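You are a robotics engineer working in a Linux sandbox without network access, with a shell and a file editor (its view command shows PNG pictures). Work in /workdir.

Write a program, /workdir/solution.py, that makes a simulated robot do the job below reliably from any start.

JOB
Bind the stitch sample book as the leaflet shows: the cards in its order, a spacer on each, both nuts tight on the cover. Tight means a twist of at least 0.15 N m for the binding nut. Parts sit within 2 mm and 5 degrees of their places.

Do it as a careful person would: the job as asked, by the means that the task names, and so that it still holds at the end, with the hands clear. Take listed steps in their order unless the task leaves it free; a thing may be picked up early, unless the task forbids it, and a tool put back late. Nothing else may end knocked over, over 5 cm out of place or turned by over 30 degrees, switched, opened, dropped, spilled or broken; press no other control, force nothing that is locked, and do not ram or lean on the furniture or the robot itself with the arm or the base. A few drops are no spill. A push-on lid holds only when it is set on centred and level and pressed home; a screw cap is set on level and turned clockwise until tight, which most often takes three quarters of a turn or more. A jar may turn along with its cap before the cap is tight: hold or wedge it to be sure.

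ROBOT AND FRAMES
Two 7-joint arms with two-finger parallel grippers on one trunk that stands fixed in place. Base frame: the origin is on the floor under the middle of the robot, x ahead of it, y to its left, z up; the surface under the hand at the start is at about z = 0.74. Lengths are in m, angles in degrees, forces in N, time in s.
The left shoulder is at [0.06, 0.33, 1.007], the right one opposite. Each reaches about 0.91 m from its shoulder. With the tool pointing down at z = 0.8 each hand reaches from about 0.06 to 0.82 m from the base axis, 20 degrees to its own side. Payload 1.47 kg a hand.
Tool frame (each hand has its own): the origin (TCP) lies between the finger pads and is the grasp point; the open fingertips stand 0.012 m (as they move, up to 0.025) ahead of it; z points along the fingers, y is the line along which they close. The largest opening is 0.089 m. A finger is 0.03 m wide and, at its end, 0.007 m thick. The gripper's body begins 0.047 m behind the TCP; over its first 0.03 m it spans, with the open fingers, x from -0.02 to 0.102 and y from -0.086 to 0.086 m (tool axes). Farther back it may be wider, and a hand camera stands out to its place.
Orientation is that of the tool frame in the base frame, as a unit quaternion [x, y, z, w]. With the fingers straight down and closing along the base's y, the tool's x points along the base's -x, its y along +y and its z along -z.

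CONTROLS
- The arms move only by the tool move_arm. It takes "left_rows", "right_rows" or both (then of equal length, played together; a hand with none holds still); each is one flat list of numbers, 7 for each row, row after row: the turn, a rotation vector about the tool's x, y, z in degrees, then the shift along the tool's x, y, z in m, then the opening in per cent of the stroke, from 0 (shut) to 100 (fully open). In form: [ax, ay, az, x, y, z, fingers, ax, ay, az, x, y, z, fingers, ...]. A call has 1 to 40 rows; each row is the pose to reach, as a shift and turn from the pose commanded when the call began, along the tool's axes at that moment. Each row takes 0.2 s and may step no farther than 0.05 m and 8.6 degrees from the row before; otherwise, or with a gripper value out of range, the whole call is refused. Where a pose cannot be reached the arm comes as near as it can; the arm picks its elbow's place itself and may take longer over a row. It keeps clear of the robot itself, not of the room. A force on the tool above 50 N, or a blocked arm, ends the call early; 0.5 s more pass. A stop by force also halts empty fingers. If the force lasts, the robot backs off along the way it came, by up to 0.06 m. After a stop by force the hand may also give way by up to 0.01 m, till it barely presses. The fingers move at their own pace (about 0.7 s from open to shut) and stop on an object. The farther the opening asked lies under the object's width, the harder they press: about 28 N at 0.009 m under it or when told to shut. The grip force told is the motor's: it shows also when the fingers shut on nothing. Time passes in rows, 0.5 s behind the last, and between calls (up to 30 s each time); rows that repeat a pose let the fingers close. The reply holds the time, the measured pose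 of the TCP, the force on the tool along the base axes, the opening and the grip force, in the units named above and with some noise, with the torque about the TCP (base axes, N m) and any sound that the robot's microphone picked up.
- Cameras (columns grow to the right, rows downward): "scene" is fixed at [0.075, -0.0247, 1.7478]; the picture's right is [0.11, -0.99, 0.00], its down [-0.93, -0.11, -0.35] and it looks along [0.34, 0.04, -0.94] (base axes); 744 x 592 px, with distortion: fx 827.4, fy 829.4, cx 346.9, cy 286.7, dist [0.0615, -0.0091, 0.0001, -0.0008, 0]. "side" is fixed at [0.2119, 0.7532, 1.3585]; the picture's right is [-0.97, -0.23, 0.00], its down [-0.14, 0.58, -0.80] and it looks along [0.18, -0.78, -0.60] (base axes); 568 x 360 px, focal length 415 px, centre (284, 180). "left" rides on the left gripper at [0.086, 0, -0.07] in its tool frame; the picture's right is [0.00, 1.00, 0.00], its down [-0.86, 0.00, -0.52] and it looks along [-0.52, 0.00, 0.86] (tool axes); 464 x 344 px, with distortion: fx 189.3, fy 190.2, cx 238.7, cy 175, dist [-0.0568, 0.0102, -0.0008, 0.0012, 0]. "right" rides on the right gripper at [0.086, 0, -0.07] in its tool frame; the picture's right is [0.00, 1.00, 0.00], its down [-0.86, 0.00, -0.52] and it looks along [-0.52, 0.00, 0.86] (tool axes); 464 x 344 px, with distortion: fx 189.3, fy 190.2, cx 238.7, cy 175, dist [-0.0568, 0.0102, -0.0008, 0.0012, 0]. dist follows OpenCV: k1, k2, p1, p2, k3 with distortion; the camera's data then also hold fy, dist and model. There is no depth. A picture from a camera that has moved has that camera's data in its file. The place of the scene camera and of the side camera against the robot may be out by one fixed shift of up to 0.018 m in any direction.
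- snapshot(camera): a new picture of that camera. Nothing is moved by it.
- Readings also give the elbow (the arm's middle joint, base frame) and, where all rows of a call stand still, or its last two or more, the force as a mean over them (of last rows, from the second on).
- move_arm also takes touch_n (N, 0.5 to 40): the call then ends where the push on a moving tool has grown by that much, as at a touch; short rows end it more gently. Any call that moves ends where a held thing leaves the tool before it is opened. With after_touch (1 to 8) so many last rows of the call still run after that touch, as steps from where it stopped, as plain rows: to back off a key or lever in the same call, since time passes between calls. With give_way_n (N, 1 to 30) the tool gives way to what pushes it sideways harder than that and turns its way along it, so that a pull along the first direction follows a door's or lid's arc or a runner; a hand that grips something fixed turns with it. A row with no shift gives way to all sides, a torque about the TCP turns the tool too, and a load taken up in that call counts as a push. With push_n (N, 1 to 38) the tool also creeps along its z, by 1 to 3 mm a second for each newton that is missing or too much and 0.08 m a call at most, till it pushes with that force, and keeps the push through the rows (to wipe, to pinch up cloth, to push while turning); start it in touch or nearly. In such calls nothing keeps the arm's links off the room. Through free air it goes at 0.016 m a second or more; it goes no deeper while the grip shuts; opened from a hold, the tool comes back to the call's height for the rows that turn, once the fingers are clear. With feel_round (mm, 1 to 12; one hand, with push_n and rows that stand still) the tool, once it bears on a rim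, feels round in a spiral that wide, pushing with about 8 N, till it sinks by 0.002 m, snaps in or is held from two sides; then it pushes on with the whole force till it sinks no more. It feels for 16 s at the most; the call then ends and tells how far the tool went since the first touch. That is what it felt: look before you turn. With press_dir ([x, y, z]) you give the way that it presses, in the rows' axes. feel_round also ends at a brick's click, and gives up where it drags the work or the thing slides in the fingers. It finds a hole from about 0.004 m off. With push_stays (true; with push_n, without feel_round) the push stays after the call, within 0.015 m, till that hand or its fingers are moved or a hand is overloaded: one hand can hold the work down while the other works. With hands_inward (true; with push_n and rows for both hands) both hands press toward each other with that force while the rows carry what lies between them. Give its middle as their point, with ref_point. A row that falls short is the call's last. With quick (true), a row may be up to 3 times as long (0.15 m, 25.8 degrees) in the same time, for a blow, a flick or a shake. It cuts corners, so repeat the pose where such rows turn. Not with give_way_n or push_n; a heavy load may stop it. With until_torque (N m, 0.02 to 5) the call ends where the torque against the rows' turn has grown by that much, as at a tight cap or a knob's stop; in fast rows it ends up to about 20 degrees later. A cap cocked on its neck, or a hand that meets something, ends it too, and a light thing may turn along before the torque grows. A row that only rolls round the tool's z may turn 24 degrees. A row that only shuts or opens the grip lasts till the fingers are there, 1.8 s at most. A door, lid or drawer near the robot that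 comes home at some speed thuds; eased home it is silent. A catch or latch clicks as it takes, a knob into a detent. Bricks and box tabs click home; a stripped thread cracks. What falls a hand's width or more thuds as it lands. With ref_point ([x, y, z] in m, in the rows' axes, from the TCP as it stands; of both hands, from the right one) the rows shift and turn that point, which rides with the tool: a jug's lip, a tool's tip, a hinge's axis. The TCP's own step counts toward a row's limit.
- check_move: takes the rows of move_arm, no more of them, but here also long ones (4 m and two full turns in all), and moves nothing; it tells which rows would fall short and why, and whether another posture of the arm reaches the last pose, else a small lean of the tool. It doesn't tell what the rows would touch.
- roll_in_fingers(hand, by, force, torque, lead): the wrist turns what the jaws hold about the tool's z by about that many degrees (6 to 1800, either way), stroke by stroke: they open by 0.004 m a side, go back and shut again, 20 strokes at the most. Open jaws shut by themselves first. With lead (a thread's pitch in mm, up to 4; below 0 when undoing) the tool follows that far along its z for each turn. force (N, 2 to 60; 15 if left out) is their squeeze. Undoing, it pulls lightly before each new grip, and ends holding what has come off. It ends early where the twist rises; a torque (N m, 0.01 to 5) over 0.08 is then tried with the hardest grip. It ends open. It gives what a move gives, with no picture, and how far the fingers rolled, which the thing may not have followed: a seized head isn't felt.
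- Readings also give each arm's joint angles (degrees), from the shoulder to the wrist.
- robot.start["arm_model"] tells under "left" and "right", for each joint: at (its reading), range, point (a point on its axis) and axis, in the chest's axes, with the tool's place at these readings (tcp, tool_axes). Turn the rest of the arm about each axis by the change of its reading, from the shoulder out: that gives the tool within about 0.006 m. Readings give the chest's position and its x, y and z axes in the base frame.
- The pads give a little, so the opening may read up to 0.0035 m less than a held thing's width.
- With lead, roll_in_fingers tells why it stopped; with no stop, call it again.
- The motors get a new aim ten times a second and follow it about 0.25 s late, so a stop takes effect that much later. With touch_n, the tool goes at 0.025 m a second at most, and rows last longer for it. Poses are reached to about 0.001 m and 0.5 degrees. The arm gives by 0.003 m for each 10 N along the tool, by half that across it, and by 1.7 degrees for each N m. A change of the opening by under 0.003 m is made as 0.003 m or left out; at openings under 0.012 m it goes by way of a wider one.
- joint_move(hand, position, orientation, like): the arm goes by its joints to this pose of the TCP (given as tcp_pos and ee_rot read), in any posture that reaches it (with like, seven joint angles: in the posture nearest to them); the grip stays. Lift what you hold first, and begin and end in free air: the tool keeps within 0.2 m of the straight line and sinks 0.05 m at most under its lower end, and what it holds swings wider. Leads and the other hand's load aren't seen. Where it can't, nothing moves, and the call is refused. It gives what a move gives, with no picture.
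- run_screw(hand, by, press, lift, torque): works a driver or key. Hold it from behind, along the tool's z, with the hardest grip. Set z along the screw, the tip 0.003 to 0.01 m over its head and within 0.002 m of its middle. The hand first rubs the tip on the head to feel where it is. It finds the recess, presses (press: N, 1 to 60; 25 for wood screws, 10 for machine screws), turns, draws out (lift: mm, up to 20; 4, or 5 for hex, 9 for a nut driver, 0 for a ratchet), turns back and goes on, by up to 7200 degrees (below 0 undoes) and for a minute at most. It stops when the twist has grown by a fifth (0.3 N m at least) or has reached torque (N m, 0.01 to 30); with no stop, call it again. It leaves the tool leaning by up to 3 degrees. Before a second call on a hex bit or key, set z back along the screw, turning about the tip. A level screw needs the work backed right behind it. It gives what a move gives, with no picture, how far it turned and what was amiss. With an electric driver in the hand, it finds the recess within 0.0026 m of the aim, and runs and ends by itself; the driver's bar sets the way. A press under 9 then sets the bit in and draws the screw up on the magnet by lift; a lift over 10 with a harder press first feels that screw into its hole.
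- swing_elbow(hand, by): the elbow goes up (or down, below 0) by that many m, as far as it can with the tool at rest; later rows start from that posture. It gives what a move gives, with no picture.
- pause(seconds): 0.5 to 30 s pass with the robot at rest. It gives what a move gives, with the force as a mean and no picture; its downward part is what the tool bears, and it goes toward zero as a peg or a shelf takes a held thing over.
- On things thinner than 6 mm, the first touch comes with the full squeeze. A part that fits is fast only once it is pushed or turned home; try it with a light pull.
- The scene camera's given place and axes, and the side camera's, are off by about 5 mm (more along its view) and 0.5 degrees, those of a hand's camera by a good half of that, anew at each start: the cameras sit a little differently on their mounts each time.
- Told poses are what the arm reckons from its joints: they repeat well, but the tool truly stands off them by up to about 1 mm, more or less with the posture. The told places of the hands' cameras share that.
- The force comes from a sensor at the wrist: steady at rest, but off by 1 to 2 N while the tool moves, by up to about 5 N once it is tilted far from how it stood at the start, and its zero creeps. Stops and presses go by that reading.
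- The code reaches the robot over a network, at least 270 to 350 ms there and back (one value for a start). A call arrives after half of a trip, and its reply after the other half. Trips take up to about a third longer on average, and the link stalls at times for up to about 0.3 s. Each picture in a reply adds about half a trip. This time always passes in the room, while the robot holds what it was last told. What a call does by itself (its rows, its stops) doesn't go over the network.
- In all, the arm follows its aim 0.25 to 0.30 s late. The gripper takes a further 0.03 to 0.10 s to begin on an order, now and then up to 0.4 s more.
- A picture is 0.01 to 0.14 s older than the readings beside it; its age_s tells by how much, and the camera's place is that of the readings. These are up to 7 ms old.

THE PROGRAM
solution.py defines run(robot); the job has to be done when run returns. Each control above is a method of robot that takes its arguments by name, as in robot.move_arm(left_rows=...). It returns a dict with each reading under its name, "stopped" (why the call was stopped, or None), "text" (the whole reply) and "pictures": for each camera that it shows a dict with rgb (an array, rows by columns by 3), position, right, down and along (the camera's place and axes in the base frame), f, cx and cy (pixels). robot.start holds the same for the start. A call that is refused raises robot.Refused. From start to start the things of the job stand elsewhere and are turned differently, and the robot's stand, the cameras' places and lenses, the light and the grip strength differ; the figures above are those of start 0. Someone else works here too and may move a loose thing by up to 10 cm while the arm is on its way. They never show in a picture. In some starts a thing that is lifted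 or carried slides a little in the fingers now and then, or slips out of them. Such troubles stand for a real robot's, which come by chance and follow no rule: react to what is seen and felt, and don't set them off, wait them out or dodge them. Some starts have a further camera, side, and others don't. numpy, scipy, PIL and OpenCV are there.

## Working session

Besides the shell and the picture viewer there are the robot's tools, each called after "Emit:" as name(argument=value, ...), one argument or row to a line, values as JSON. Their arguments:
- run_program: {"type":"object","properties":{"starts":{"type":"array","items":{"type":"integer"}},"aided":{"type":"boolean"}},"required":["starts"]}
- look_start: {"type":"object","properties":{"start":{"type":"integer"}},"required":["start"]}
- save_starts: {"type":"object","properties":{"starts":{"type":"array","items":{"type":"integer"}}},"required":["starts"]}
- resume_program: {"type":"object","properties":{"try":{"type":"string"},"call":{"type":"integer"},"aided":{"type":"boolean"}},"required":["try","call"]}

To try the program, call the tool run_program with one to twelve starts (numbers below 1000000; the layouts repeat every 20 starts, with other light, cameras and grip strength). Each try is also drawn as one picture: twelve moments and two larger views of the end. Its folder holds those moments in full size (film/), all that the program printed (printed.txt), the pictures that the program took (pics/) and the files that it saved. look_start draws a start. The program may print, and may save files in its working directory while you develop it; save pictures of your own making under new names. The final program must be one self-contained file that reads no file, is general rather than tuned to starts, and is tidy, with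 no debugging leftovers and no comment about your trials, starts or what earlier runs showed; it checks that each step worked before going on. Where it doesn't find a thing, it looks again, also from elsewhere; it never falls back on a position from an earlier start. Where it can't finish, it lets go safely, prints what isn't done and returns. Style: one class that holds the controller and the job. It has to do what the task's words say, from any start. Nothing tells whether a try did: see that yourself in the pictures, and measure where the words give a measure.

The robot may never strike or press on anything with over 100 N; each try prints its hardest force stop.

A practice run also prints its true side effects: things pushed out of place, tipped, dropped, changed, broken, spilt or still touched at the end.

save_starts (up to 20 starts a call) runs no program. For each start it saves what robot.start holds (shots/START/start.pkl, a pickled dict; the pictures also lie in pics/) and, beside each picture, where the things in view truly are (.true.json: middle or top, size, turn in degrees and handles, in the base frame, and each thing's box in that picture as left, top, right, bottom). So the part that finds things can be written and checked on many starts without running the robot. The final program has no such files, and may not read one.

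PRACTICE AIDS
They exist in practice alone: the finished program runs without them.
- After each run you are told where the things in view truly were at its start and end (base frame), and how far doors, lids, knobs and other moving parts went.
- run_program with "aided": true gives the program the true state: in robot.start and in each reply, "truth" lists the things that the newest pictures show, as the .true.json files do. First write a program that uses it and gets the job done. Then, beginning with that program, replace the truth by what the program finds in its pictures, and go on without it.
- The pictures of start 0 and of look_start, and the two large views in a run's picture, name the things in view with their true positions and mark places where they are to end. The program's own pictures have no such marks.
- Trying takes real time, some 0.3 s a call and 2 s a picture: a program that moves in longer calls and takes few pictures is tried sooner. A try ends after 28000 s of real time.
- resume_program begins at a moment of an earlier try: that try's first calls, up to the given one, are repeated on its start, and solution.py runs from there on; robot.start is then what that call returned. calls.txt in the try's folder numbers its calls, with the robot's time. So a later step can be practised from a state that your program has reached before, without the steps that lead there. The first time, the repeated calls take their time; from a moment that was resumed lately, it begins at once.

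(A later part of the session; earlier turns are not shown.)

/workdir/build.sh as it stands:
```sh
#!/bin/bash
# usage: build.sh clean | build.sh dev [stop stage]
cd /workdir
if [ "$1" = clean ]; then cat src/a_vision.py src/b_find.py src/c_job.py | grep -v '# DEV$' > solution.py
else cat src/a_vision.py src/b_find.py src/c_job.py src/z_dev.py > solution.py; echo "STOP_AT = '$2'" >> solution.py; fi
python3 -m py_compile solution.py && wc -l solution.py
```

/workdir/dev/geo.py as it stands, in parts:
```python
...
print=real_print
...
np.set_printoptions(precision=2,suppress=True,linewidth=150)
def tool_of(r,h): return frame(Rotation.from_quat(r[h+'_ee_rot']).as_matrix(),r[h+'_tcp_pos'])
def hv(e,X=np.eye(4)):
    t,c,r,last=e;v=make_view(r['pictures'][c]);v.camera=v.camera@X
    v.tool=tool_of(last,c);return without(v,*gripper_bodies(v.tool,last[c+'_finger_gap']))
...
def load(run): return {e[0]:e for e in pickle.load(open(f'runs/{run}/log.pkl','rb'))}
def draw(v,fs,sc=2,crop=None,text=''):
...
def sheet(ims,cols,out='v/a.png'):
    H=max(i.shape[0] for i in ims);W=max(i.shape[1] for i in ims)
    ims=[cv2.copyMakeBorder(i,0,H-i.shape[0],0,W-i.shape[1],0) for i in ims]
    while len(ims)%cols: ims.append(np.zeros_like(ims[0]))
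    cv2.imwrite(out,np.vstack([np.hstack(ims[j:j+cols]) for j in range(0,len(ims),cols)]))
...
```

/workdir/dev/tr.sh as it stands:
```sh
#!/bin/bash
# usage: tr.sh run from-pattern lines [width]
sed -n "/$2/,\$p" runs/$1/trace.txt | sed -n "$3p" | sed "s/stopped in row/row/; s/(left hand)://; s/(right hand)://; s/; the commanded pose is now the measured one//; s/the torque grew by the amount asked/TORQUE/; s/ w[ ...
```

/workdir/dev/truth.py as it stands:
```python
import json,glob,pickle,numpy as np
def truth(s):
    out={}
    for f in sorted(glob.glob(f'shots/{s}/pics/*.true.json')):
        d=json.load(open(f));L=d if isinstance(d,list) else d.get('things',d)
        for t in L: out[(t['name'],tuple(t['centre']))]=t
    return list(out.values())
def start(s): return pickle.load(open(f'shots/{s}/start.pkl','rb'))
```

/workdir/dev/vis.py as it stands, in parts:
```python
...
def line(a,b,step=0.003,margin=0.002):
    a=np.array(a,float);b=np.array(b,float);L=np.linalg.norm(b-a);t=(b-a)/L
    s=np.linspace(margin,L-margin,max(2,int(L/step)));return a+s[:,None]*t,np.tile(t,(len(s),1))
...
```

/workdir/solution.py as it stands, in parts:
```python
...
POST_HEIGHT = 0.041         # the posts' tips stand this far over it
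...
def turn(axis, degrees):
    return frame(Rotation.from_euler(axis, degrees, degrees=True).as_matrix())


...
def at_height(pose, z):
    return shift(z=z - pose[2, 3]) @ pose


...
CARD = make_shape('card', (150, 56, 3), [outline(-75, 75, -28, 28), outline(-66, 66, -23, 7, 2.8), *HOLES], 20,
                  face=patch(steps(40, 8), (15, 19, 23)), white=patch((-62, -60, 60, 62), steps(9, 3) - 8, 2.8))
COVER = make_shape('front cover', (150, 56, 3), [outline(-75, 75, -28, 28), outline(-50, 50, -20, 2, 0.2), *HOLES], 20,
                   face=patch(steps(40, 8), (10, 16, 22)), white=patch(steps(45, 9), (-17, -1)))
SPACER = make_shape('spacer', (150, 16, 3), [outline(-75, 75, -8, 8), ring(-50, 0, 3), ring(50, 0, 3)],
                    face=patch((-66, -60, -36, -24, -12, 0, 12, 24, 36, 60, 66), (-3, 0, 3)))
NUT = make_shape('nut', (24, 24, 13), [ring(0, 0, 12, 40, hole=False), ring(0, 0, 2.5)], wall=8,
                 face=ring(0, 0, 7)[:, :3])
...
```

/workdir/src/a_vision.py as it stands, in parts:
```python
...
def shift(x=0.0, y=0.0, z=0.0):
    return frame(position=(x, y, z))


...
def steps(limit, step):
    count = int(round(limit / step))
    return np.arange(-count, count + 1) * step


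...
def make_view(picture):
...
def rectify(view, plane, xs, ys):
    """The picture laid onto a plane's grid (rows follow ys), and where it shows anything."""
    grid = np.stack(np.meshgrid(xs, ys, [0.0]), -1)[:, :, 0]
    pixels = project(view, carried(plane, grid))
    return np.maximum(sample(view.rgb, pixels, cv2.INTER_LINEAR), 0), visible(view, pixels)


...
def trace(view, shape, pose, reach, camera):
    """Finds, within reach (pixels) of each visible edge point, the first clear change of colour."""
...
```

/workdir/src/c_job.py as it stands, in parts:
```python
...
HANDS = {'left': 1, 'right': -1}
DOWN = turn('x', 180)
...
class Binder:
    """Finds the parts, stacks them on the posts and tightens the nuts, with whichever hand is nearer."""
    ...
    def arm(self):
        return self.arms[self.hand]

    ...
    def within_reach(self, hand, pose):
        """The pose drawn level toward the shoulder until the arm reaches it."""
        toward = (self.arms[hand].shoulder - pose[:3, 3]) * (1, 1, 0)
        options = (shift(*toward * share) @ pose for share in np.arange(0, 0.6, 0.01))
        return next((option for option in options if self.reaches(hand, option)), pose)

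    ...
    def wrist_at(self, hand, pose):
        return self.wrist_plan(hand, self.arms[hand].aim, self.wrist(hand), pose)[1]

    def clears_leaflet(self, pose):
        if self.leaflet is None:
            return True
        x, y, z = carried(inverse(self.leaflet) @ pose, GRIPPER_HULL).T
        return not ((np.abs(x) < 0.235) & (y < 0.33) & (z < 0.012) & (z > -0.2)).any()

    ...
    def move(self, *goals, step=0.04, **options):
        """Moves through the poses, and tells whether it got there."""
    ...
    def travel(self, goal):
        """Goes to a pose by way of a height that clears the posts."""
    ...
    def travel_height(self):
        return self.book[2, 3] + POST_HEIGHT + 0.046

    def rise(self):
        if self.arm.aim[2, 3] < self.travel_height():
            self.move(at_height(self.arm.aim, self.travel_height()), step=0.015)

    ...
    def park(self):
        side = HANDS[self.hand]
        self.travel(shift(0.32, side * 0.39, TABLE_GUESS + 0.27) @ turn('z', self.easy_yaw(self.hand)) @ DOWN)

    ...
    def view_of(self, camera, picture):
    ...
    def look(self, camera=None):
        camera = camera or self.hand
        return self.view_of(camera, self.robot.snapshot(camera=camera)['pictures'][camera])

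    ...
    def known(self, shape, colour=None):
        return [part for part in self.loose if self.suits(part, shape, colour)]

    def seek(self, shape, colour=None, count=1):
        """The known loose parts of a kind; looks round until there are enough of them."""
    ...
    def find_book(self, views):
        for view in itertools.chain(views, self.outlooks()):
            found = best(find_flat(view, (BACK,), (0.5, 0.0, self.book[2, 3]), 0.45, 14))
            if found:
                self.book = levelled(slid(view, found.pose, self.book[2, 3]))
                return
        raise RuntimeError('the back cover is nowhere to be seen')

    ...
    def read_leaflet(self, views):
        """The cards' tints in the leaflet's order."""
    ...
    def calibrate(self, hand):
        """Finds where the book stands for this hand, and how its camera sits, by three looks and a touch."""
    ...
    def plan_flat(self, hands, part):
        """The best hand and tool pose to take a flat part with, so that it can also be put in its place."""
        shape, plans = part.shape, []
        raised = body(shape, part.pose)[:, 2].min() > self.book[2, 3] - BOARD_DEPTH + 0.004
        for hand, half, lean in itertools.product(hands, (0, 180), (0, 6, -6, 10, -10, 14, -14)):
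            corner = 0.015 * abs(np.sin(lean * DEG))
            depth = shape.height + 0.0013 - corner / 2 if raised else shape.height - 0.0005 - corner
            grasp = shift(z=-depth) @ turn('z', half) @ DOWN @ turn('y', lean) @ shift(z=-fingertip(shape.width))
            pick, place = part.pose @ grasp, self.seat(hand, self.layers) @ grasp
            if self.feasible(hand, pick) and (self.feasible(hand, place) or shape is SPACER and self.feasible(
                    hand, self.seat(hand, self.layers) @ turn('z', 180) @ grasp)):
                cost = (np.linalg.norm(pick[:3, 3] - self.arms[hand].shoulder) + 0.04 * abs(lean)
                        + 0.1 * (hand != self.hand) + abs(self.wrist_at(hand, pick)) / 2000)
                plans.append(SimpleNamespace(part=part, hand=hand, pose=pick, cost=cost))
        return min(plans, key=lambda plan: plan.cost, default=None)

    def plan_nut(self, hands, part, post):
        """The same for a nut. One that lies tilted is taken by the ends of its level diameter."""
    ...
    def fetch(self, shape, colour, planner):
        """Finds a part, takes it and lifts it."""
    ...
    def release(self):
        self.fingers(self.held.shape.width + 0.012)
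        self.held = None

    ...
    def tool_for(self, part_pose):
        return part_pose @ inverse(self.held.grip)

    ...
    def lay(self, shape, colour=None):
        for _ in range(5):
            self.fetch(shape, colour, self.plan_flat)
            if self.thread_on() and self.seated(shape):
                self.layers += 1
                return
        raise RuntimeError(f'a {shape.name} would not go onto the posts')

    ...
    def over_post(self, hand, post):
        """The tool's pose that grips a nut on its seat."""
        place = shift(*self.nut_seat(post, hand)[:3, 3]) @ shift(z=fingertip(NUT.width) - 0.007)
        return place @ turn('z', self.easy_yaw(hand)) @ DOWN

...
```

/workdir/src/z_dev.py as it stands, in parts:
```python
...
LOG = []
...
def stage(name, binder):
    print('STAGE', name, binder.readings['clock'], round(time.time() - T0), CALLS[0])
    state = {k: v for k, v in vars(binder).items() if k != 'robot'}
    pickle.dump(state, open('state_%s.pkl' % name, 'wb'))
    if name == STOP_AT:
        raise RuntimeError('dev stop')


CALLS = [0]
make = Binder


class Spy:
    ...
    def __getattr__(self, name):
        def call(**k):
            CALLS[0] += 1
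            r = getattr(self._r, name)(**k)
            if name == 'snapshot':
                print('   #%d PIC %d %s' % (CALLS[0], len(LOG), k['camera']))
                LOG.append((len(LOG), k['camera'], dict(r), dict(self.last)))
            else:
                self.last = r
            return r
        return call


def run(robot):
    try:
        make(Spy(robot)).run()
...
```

```bash
cd /workdir && dev/tr.sh 009_start0 'STAGE ready' '1,75' 170
```

```text
STAGE ready 70.2 96 23
 #24 t74 r n14 (0.3645 -0.2736 0.8368) y-90 j63 e[0.0 -0.1 0.2 | 0.26 -0.20 -0.20] F(0.1 0.1 0.1) Tz0.00 g76.0/0 
 #25 PIC 7 right
inspect card [364.4 -273.6 756.5 | 0.02 -0.20 -90.37] ((0.99 [349.3 -276.0 759.6 | 0.30 0.03 -89.85] 0.2751))
 #26 t77 r n5 (0.3489 -0.276 0.797) y-90 j61 e[-0.1 0.2 -0.1 | -0.01 0.21 -0.17] F(0.1 -0.2 0) Tz0.01 g76.0/0 
 #27 t79 r n6 (0.3489 -0.276 0.7772) y-90 j59 e[-0.0 0.3 -0.3 | 0.07 0.13 -0.17] F(-0.1 -0.2 0.2) Tz0.01 g76.0/0 t4 
 #28 t81 r n2 (0.3489 -0.2762 0.7774) y-90 j59 e[0.2 0.3 -0.6 | -0.01 0.21 -0.17] F(0 -0.5 0.5) Tz0.01 g56.0/14 
 #29 t83 r n7 (0.3485 -0.2758 0.8369) y-90 j63 e[-0.3 0.6 0.1 | 0.07 0.09 -0.14] F(-0.2 0.1 -0.1) Tz0.01 g56.0/15 
 #30 t86 r n12 (0.5117 0.0098 0.8279) y-90 j94 e[0.2 -0.5 -0.1 | -0.07 -0.13 0.03] F(-0.2 0.2 -0.2) Tz0.01 g56.0/15 
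 #31 PIC 8 right
held card 0.93 [0.6 -0.3 0.1 | 0.05 -0.03 -0.10] [511.7 9.4 810.2 | 0.07 0.10 -89.94]
jig 0.91 [0.4 -0.0 0.0 | 0.00 0.00 0.00]
 #32 t89 r n7 (0.5242 0.0097 0.8166) y-90 j94 e[0.6 -0.7 0.1 | -0.02 -0.11 0.13] F(0 0 0) Tz0.01 g56.0/14 
 #33 t91 r n6 (0.5242 0.0097 0.806) y-90 j93 e[0.5 -0.6 0.2 | -0.02 -0.08 0.11] F(-0.1 0 0.1) Tz0.02 g56.0/15 t3 
 #34 PIC 9 right
held card 0.95 [-0.0 -0.2 0.3 | 0.17 -0.03 0.02] [524.0 9.3 788.6 | 0.18 -0.06 -89.92]
 #35 t96 r n18 (0.5242 0.0093 0.772) y-90 j92 e[0.9 -0.6 -0.1 | -0.02 -0.08 0.11] F(-0.3 -0.1 0) Tz0.00 g56.0/15 t3 
 #36 t98 r n2 (0.5241 0.0094 0.772) y-90 j92 e[0.8 -0.5 -0.1 | -0.02 -0.08 0.11] F(-0.3 0 0.2) Tz0.01 g68.4/0 
 #37 t100 r n7 (0.5241 0.0095 0.8368) y-90 j94 e[0.5 -0.4 0.2 | -0.01 -0.07 0.08] F(0 -0.2 -0.2) Tz0.01 g68.4/0 
 #38 PIC 10 right
seated card 0.97 [0.6 0.7 0.9 | 0.57 0.46 -0.07] 0.001515
 #39 t104 r n14 (0.3764 -0.1027 0.8365) y-0 j14 e[-0.7 -0.5 0.5 | -0.25 -0.13 0.12] F(-0.3 -0.1 0) Tz0.01 g36.4/0 
 #40 PIC 11 right
inspect spacer [377.1 -103.3 759.0 | -0.09 -0.01 0.01] ((1 [381.4 -100.0 759.5 | -0.00 0.04 0.11] 0.03731) (0.99 [381.0 10.4 758.9 | 0.04 0.09 0.23] 0.1016) (0.97 [380.7 
 #41 t106 r n4 (0.3823 -0.0998 0.8004) y0 j12 e[0.8 -0.2 -0.2 | 0.12 -0.19 0.33] F(0.1 0 0.1) Tz0.01 g36.4/0 
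 #42 t108 r n6 (0.3818 -0.1005 0.7801) y0 j9 e[0.4 0.5 0.1 | 0.00 -0.19 0.33] F(-0.2 -0.4 0.2) Tz0.01 g36.4/0 t4 
 #43 t110 r n2 (0.3818 -0.1005 0.7802) y0 j8 e[0.4 0.5 0.0 | 0.00 -0.19 -0.24] F(-0.1 -0.2 0) Tz0.01 g16.0/16 
 #44 t112 r n6 (0.3812 -0.1002 0.8375) y0 j15 e[-0.3 0.1 -0.5 | 0.12 -0.04 -0.19] F(0.1 -0.3 -0.4) Tz0.01 g16.0/16 
 #45 t116 r n15 (0.532 0.0102 0.8309) y90 j-72 e[-0.4 0.0 -0.2 | -0.00 0.03 0.26] F(-0.1 0 0.2) Tz0.02 g16.0/16 
 #46 PIC 12 right
held spacer 0.92 [-0.4 -0.3 0.3 | 0.01 0.59 0.23] [531.8 9.4 810.5 | -0.43 0.45 90.15]
jig 0.89 [-0.1 -0.0 0.0 | 0.00 0.00 0.01]
 #47 t119 r n7 (0.5438 0.0108 0.8195) y90 j-74 e[-0.1 0.1 -0.1 | 0.01 -0.24 0.05] F(-0.3 -0.2 0) Tz0.01 g16.0/17 
 #48 t121 r n6 (0.5436 0.0107 0.8086) y90 j-73 e[-0.2 -0.1 0.3 | 0.01 -0.19 0.04] F(-0.3 -0.2 0) Tz0.01 g16.0/16 t3 
 #49 PIC 13 right
held spacer 0.77 [-0.1 0.2 -0.1 | -0.01 -0.22 0.05] [543.2 10.0 788.1 | -0.01 0.01 90.20]
 #50 t126 r n14 (0.5435 0.0109 0.7815) y90 j-75 e[0.0 -0.2 -0.2 | 0.01 -0.19 0.04] F(-0.3 -0.3 0.1) Tz0.01 g16.0/16 t3 
 #51 t127 r n2 (0.5436 0.0109 0.7815) y90 j-75 e[0.0 -0.1 -0.2 | 0.01 -0.19 0.04] F(-0.3 -0.1 0.4) Tz0.01 g28.3/0 
 #52 t129 r n6 (0.5436 0.0102 0.8369) y90 j-73 e[-0.7 -0.1 0.1 | 0.01 -0.15 0.03] F(-0.2 -0.2 -0.2) Tz0.01 g28.3/0 
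 #53 PIC 14 right
seated spacer 0.86 [0.0 0.1 1.7 | 0.00 0.09 -0.09] 0.001773
 #54 t133 r n15 (0.3192 -0.3904 1.009) y90 j-66 e[-0.4 -0.8 1.1 | -0.16 0.00 0.16] F(-0.3 0 -0.1) Tz0.01 g28.3/0 
 #55 t136 l n10 (0.5458 0.2947 0.8372) y-90 j60 e[-0.4 0.2 -0.2 | 0.08 -0.12 -0.01] F(-0.7 -0.5 0.1) Tz-0.01 g75.7/0 
 #56 PIC 15 left
inspect card [546.0 294.3 759.4 | 0.10 0.09 -89.69] ((0.86 [547.4 295.3 758.4 | 0.53 -0.74 -90.06] 0.8189))
 #57 t139 l n5 (0.5466 0.2959 0.795) y-90 j56 e[-0.5 0.3 0.7 | 0.17 -0.14 -0.38] F(-0.8 -0.4 0) Tz0.00 g75.7/0 
 #58 t141 l n5 (0.5473 0.2957 0.7758) y-90 j55 e[-0.4 -0.2 -0.1 | 0.17 -0.14 -0.38] F(-0.2 -0.2 0.3) Tz0.00 g75.7/0 t4 
 #59 t143 l n2 (0.5473 0.2958 0.7761) y-90 j55 e[-0.5 -0.2 -0.4 | 0.17 -0.14 -0.38] F(-0.6 -0.2 0.4) Tz0.00 g56.0/15 
 #60 t145 l n7 (0.5472 0.2953 0.8369) y-90 j60 e[0.1 -0.0 0.1 | 0.13 -0.11 -0.30] F(-0.7 -0.5 -0.4) Tz0.00 g56.0/16 
 #61 t148 l n11 (0.5113 0.0118 0.8276) y-90 j28 e[-0.5 -0.2 0.2 | 0.16 -0.02 -0.15] F(-0.3 -0.7 0) Tz0.00 g56.0/15 
 #62 PIC 16 left
held card 0.7 [0.4 -0.7 -0.1 | 0.03 0.16 -0.11] [510.4 11.0 809.8 | 0.30 0.00 -90.00]
jig 0.57 [0.3 -0.2 0.0 | 0.00 0.00 -0.01]
 #63 t151 l n7 (0.5239 0.0122 0.8172) y-90 j27 e[-0.8 -0.2 -0.3 | 0.19 -0.19 0.04] F(-0.2 0.1 0.1) Tz-0.01 g56.0/15 
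 #64 t153 l n6 (0.5238 0.0115 0.8064) y-90 j26 e[0.1 -0.0 -0.0 | 0.15 -0.15 0.03] F(-0.1 -0.3 -0.5) Tz0.00 g56.0/15 t3 
 #65 PIC 17 left
held card 0.84 [-0.2 0.8 0.5 | -0.10 0.25 0.08] [523.7 10.9 789.0 | 0.42 0.28 -90.01]
 #66 t155 l n15 (0.524 0.0117 0.8025) y-90 j26 e[-0.1 -0.2 -0.1 | 0.15 -0.15 0.03] F(-0.6 0.2 0.3) Tz-0.01 g56.0/16 t3 row 4 TOUCH 
 #67 t156 l n13 (0.5241 0.0116 0.8022) y-90 j26 e[-0.0 -0.3 0.0 | 0.15 -0.15 0.03] F(-0.8 0 -0.4) Tz0.00 g56.0/15 t4 row 3 TOUCH 
 #68 t160 l n13 (0.5241 0.0121 0.778) y-90 j25 e[-0.5 -0.3 0.0 | 0.15 -0.15 0.03] F(-0.4 -0.6 -0.7) Tz-0.02 g56.0/15 t6 
 #69 t161 l n2 (0.5241 0.0121 0.7781) y-90 j25 e[-0.5 -0.3 -0.1 | 0.15 -0.15 0.03] F(-0.6 -0.3 -0.3) Tz-0.02 g68.4/0 
 #70 t164 l n6 (0.5241 0.0116 0.8373) y-90 j27 e[0.1 -0.3 -0.3 | 0.12 -0.12 0.02] F(-0.5 -0.6 -0.3) Tz-0.02 g68.4/0 
 #71 PIC 18 left
seated card 0.64 [-0.0 0.8 0.4 | 2.18 0.33 -0.02] 0.00149
 #72 t168 l n14 (0.3769 0.1193 0.8369) y-0 j-18 e[0.2 -0.6 0.1 | -0.10 0.00 -0.12] F(-0.2 -0.9 -0.6) Tz-0.01 g36.4/0 
 #73 PIC 19 left
inspect spacer [376.7 118.6 759.2 | -0.01 0.00 -0.12] ((0.94 [380.2 10.4 759.0 | -0.12 -0.05 0.01] 0.1306) (0.89 [380.3 120.5 758.9 | 0.00 -0.02 -0.07] 0.02187))
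 #74 t170 l n4 (0.3801 0.1207 0.7998) y-0 j-16 e[-0.2 -0.2 -0.2 | -0.12 -0.02 0.04] F(-0.5 0 -0.4) Tz0.00 g36.4/0 
 #75 t172 l n6 (0.3798 0.1203 0.7799) y-0 j-12 e[-0.5 0.2 -0.3 | -0.00 -0.02 0.04] F(-0.8 -0.3 -0.4) Tz0.00 g36.4/0 t4 
 #76 t175 l n2 (0.3796 0.1203 0.7799) y-0 j-12 e[-0.7 0.2 -0.3 | -0.12 -0.02 0.04] F(-0.6 -0.3 -0.3) Tz0.00 g16.0/17 
 #77 t177 l n6 (0.3805 0.1205 0.8372) y-0 j-17 e[0.3 -0.1 -0.2 | -0.10 -0.02 0.03] F(-0.4 -0.2 -0.7) Tz0.00 g16.0/17 
 #78 t181 l n15 (0.5305 0.012 0.8308) y-90 j72 e[-0.5 0.3 0.3 | 0.04 -0.06 -0.16] F(-0.1 -0.3 -0.6) Tz0.00 g16.0/16 
 #79 PIC 20 left
held spacer 0.8 [-0.7 -0.0 0.0 | -0.02 0.27 -0.15] [530.7 12.0 809.9 | 0.27 0.25 -90.03]
jig 0.85 [0.2 -0.0 0.0 | 0.00 0.00 0.00]
```

```bash
cd /workdir && python3 - <<'E'
exec(open('dev/geo.py').read())
ims=[]
for run,ids in (('008_start14',(9,11)),('008_start17',(15,19))):
    L=load(run)
    for i in ids:
        t,c,r,last=L[i];v=make_view(r['pictures'][c]);v.free[:]=1
        ims.append(draw(v,[],1.0,None,f'{run} {i} {c}'))
for run in ('009_start3','009_start5'):
    import re
    T=open(f'runs/{run}/trace.txt').read().split('\n')
    k=[i for i,l in enumerate(T) if 'held thing' in l][-1]
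    ids=[int(re.search(r'PIC (\d+)',l).group(1)) for l in T[k:k+14] if 'PIC' in l]
    print(run,ids)
    L=load(run);t,c,r,last=L[ids[1]];v=make_view(r['pictures'][c]);v.free[:]=1
    ims.append(draw(v,[],1.0,None,f'{run} {ids[1]} {c}'))
sheet(ims,3)
for t in truth(0): print(t['name'],t['centre'],t.get('size'),t.get('turn'))
E
```

```text
009_start3 [41, 42, 43]
009_start5 [46, 47, 48, 49, 50]
sample card [0.348, -0.275, 0.758] [0.15, 0.056, 0.006] None
spacer strip [0.38, 0.12, 0.756] [0.15, 0.016, 0.003] None
sample card [0.548, 0.295, 0.758] [0.15, 0.056, 0.006] None
spacer strip [0.38, 0.065, 0.756] [0.15, 0.016, 0.003] None
sample card [0.548, -0.275, 0.758] [0.15, 0.056, 0.006] None
spacer strip [0.38, 0.01, 0.756] [0.15, 0.016, 0.003] None
sample card [0.348, 0.295, 0.758] [0.15, 0.056, 0.006] None
spacer strip [0.38, -0.045, 0.756] [0.15, 0.016, 0.003] None
sample card [0.448, 0.295, 0.758] [0.15, 0.056, 0.006] None
spacer strip [0.38, -0.1, 0.756] [0.15, 0.016, 0.003] None
front cover [0.448, -0.275, 0.756] [0.15, 0.056, 0.003] None
binding nut [0.604, 0.235, 0.752] [0.024, 0.024, 0.013] None
binding nut [0.335, -0.134, 0.752] [0.024, 0.024, 0.013] None
book parts board [0.448, 0.01, 0.747] [0.76, 0.32, 0.015] None
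sample book leaflet [0.747, -0.022, 0.873] [0.42, 0.193, 0.265] None
back cover [0.523, 0.01, 0.768] [0.154, 0.06, 0.044] None
```

View /workdir/v/a.png

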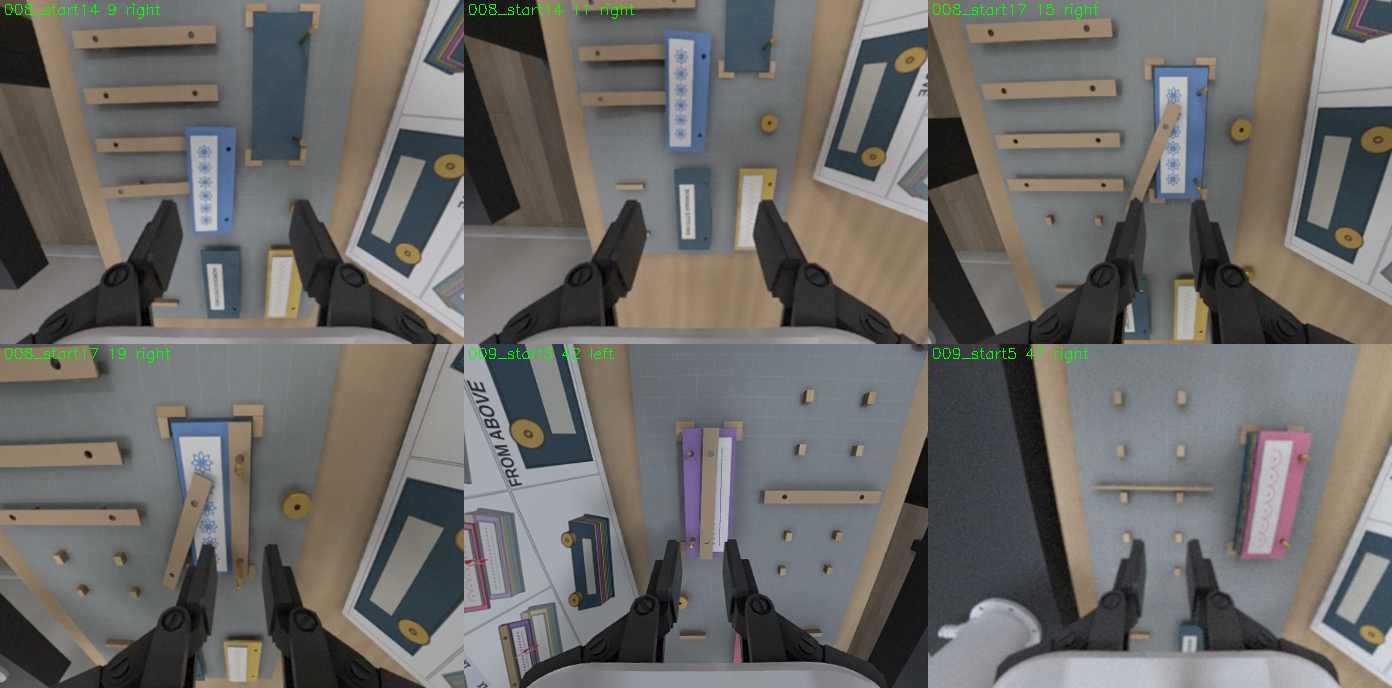

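```bash
cd /workdir && python3 - <<'E'
exec(open('dev/geo.py').read())
print([t for t in truth(2) if 'nut' in t['name']])
S=pickle.load(open('runs/009_start0/state_ready.pkl','rb'))
L=load('009_start0')
print([(k,L[k][1],np.round(L[k][3][L[k][1]+'_tcp_pos'],2).tolist()) for k in range(44,56) if L[k][1]!='scene'])
ims=[]
for i,c in ((48,(0.42,-0.2)),(52,(0.38,-0.1))):
    e=L[i];v=hv(e,S['arms'][e[1]].mount)
    xs=steps(0.13,0.0005);rgb,free=rectify(v,shift(c[0],c[1],0.7559),xs,xs)
    im=np.ascontiguousarray(np.clip(rgb*1.3,0,255).astype(np.uint8)[...,::-1])
    for k in range(0,521,40):
        cv2.line(im,(k,0),(k,6),(0,0,255));cv2.putText(im,'%d'%round((c[0]+xs[k])*1e3),(k,16),0,.3,(0,0,255))
        cv2.line(im,(0,k),(6,k),(0,0,255));cv2.putText(im,'%d'%round((c[1]+xs[k])*1e3),(8,k+4),0,.3,(0,0,255))
    ims.append(im)
sheet(ims,2)
E
```

```text
[{'name': 'binding nut', 'centre': [0.665, 0.117, 0.749], 'size': [0.024, 0.024, 0.013], 'yaw': 150.0, 'tilt': 38, 'foot_top_z': [0.734, 0.764], 'box': [207, 283, 218, 295]}, {'name': 'binding nut', 'centre': [0.398, -0.257, 0.752], 'size': [0.024, 0.024, 0.013], 'yaw': 63.0, 'tilt': 0, 'foot_top_z': [0.746, 0.759], 'box': [247, 137, 256, 144]}]
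[(44, 'left', [0.53, 0.01, 0.83]), (45, 'left', [0.54, 0.01, 0.81]), (46, 'left', [0.54, 0.01, 0.84]), (47, 'right', [0.47, -0.27, 0.84]), (48, 'right', [0.51, 0.01, 0.83]), (49, 'right', [0.52, 0.01, 0.81]), (50, 'right', [0.52, 0.01, 0.84]), (52, 'right', [0.35, -0.11, 0.84]), (53, 'right', [0.36, -0.16, 0.84]), (54, 'right', [0.46, -0.14, 0.84]), (55, 'right', [0.51, -0.15, 0.84])]
```

View /workdir/v/a.png

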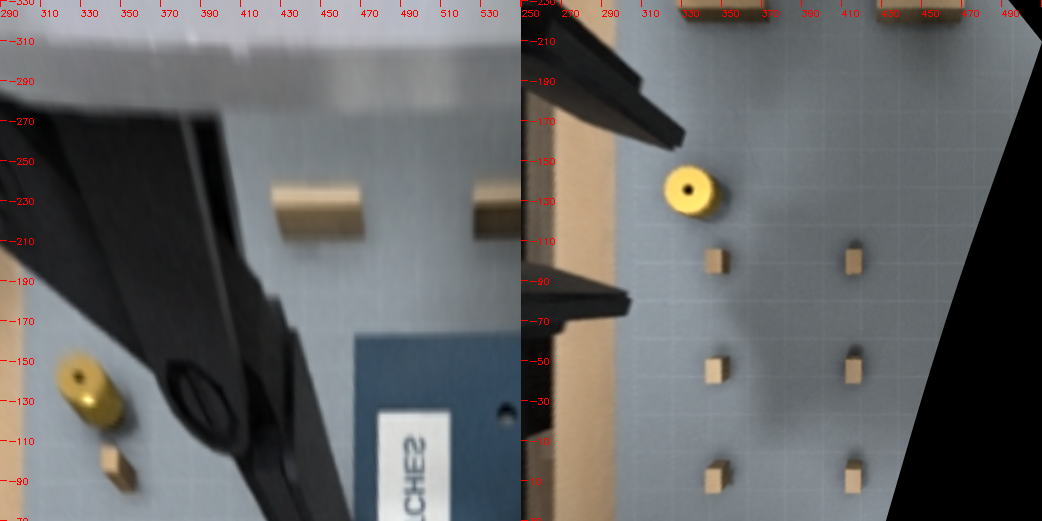

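```bash
cd /workdir && cp -r src src_v1 && python3 - <<'E'
import re
p='src/z_dev.py';s=open(p).read()
s=s.replace('''            CALLS[0] += 1
            r = getattr(self._r, name)(**k)
''','''            CALLS[0] += 1
            drop = name == 'move_arm' and DROP and DROP.pop()
            if drop:
                key = next(x for x in k if x.endswith('_rows'))
                rows = np.array(k[key]).reshape(-1, 7)
                at = int(drop * len(rows))
                rows[at:, 6] += 17
                k[key] = rows[:at + 3].ravel().tolist()
                print('INJECTED drop at row', at, 'of', len(rows))
            r = getattr(self._r, name)(**k)
            if drop:
                r['stopped'] = 'the held thing left the tool'
''').replace('CALLS = [0]\n','CALLS = [0]\nDROP = []\n')
open(p,'w').write(s)
p='src/c_job.py';s=open(p).read()
s=s.replace("depth = shape.height + 0.0013 - corner / 2 if raised","depth = shape.height + 0.003 - corner / 2 if raised")
open(p,'w').write(s)
E
cat > exp/e2.py <<'E'

DATA = []


def experiment(robot):
    b = Binder(robot)
    rng = np.random.default_rng(int(abs(robot.start['left_tcp_pos'][0]) * 1e5) + int(robot.start['pictures']['scene']['f'] * 10))
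    views = [b.view_of(camera, b.readings['pictures'][camera]) for camera in ('scene', *HANDS)]
    b.find_book(views)
    order = list(b.read_leaflet(views))
    for hand in sorted(HANDS, key=lambda hand: hand != b.hand):
        b.calibrate(hand)
    stage('ready', b)
    for k in range(rng.choice([1, 1, 3, 4])):
        b.lay(*((SPACER, None) if k % 2 else (CARD, order.pop(0))))
    for shape in (SPACER, NUT, CARD, SPACER, NUT, COVER, SPACER, CARD):
        colour = order.pop(0) if shape is CARD else None
        try:
            if not b.known(shape, colour):
                b.seek(shape, colour)
            part = b.fetch(shape, colour, (lambda hands, part: b.plan_nut(hands, part, 0.05)) if shape is NUT else b.plan_flat)
        except RuntimeError as e:
            print('EXP skip', e)
            continue
        mode = rng.choice(['carry', 'carry', 'carry', 'posts'])
        if shape is NUT:
            goal = at_height(b.over_post(b.hand, 0.05) @ shift(x=-0.086), b.travel_height() + 0.008)
            if mode == 'posts':
                goal = at_height(b.over_post(b.hand, 0.05), b.travel_height()) @ shift(*rng.normal(0, 0.003, 2))
        else:
            on_book = shift(y=shape is SPACER and 0.02 or 0, z=POST_HEIGHT + 0.003)
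            if shape is SPACER:
                on_book = min((on_book, on_book @ turn('z', 180)), key=lambda pose: abs(b.wrist_at(b.hand, b.tool_for(b.arm.book @ pose))))
            off = shift(0, -0.012, 0.016) if mode == 'carry' else shift(*rng.normal(0, 0.002, 2), 0.008)
            goal = b.within_reach(b.hand, b.tool_for(b.arm.book @ off @ on_book))
        if mode == 'carry':
            DROP.append(rng.uniform(0.02, 0.75))
            b.move(at_height(goal, b.arm.aim[2, 3]))
        else:
            b.travel(goal)
            b.release()
        place = b.arm.aim @ b.held.grip
        b.held = None
        b.arm.gap = shape.width + 0.014
        ids, hover = [], at_height(b.arm.aim, b.book[2, 3] + 0.125)
        for dx, dy in ((0.02, 0), (-0.03, 0.06), (-0.03, -0.06)):
            pose = b.within_reach(b.hand, hover @ shift(dx, dy))
            while not b.clears_leaflet(pose):
                pose = shift(x=-0.01) @ pose
            b.travel(pose)
            b.look()
            ids.append(len(LOG) - 1)
        name = {'card': 'sample card', 'spacer': 'spacer strip', 'nut': 'binding nut', 'front cover': 'front cover'}[shape.name]
        things = [t for i in ids for t in LOG[i][2].get('truth', []) if t['name'] == name]
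        old = [t['centre'] for e in LOG[:ids[0] - 1] for t in e[2].get('truth', []) if t['name'] == name]
        new = [t for t in things if not any(np.linalg.norm(np.subtract(t['centre'], o)) < 0.002 for o in old)]
        t = min(new, key=lambda t: np.linalg.norm(t['centre'][:2] - place[:2, 3]), default=None)
        near = []
        if t:
            hover = min((shift(*t['centre'][:2], b.travel_height() + 0.005) @ turn('z', (t['yaw'] if shape is not NUT else 90) + h) @ DOWN for h in (0, 180)),
                        key=lambda pose: abs(b.wrist_at(b.hand, pose)) + 500 * (not b.clears_leaflet(pose)))
            for dx, dy in ((0, 0), (-0.01, 0.045), (-0.01, -0.045)):
                pose = b.within_reach(b.hand, hover @ shift(dx, dy))
                if b.clears_leaflet(pose):
                    b.travel(pose)
                    b.look()
                    near.append(len(LOG) - 1)
        print('DROPPED', shape.name, mode, t and (t['centre'], t['yaw'], t['tilt']))
        DATA.append(dict(shape=shape.name, colour=colour, mode=mode, place=place, far=ids, near=near, truth=t, hand=b.hand, layers=b.layers))
        pickle.dump(DATA, open('drops.pkl', 'wb'))
    b.rise()
    b.park()


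def make(robot):
    return SimpleNamespace(run=lambda: experiment(robot))
E
./build.sh dev '' && cat exp/e2.py >> solution.py && python3 -m py_compile solution.py
```

```text
1412 solution.py
```

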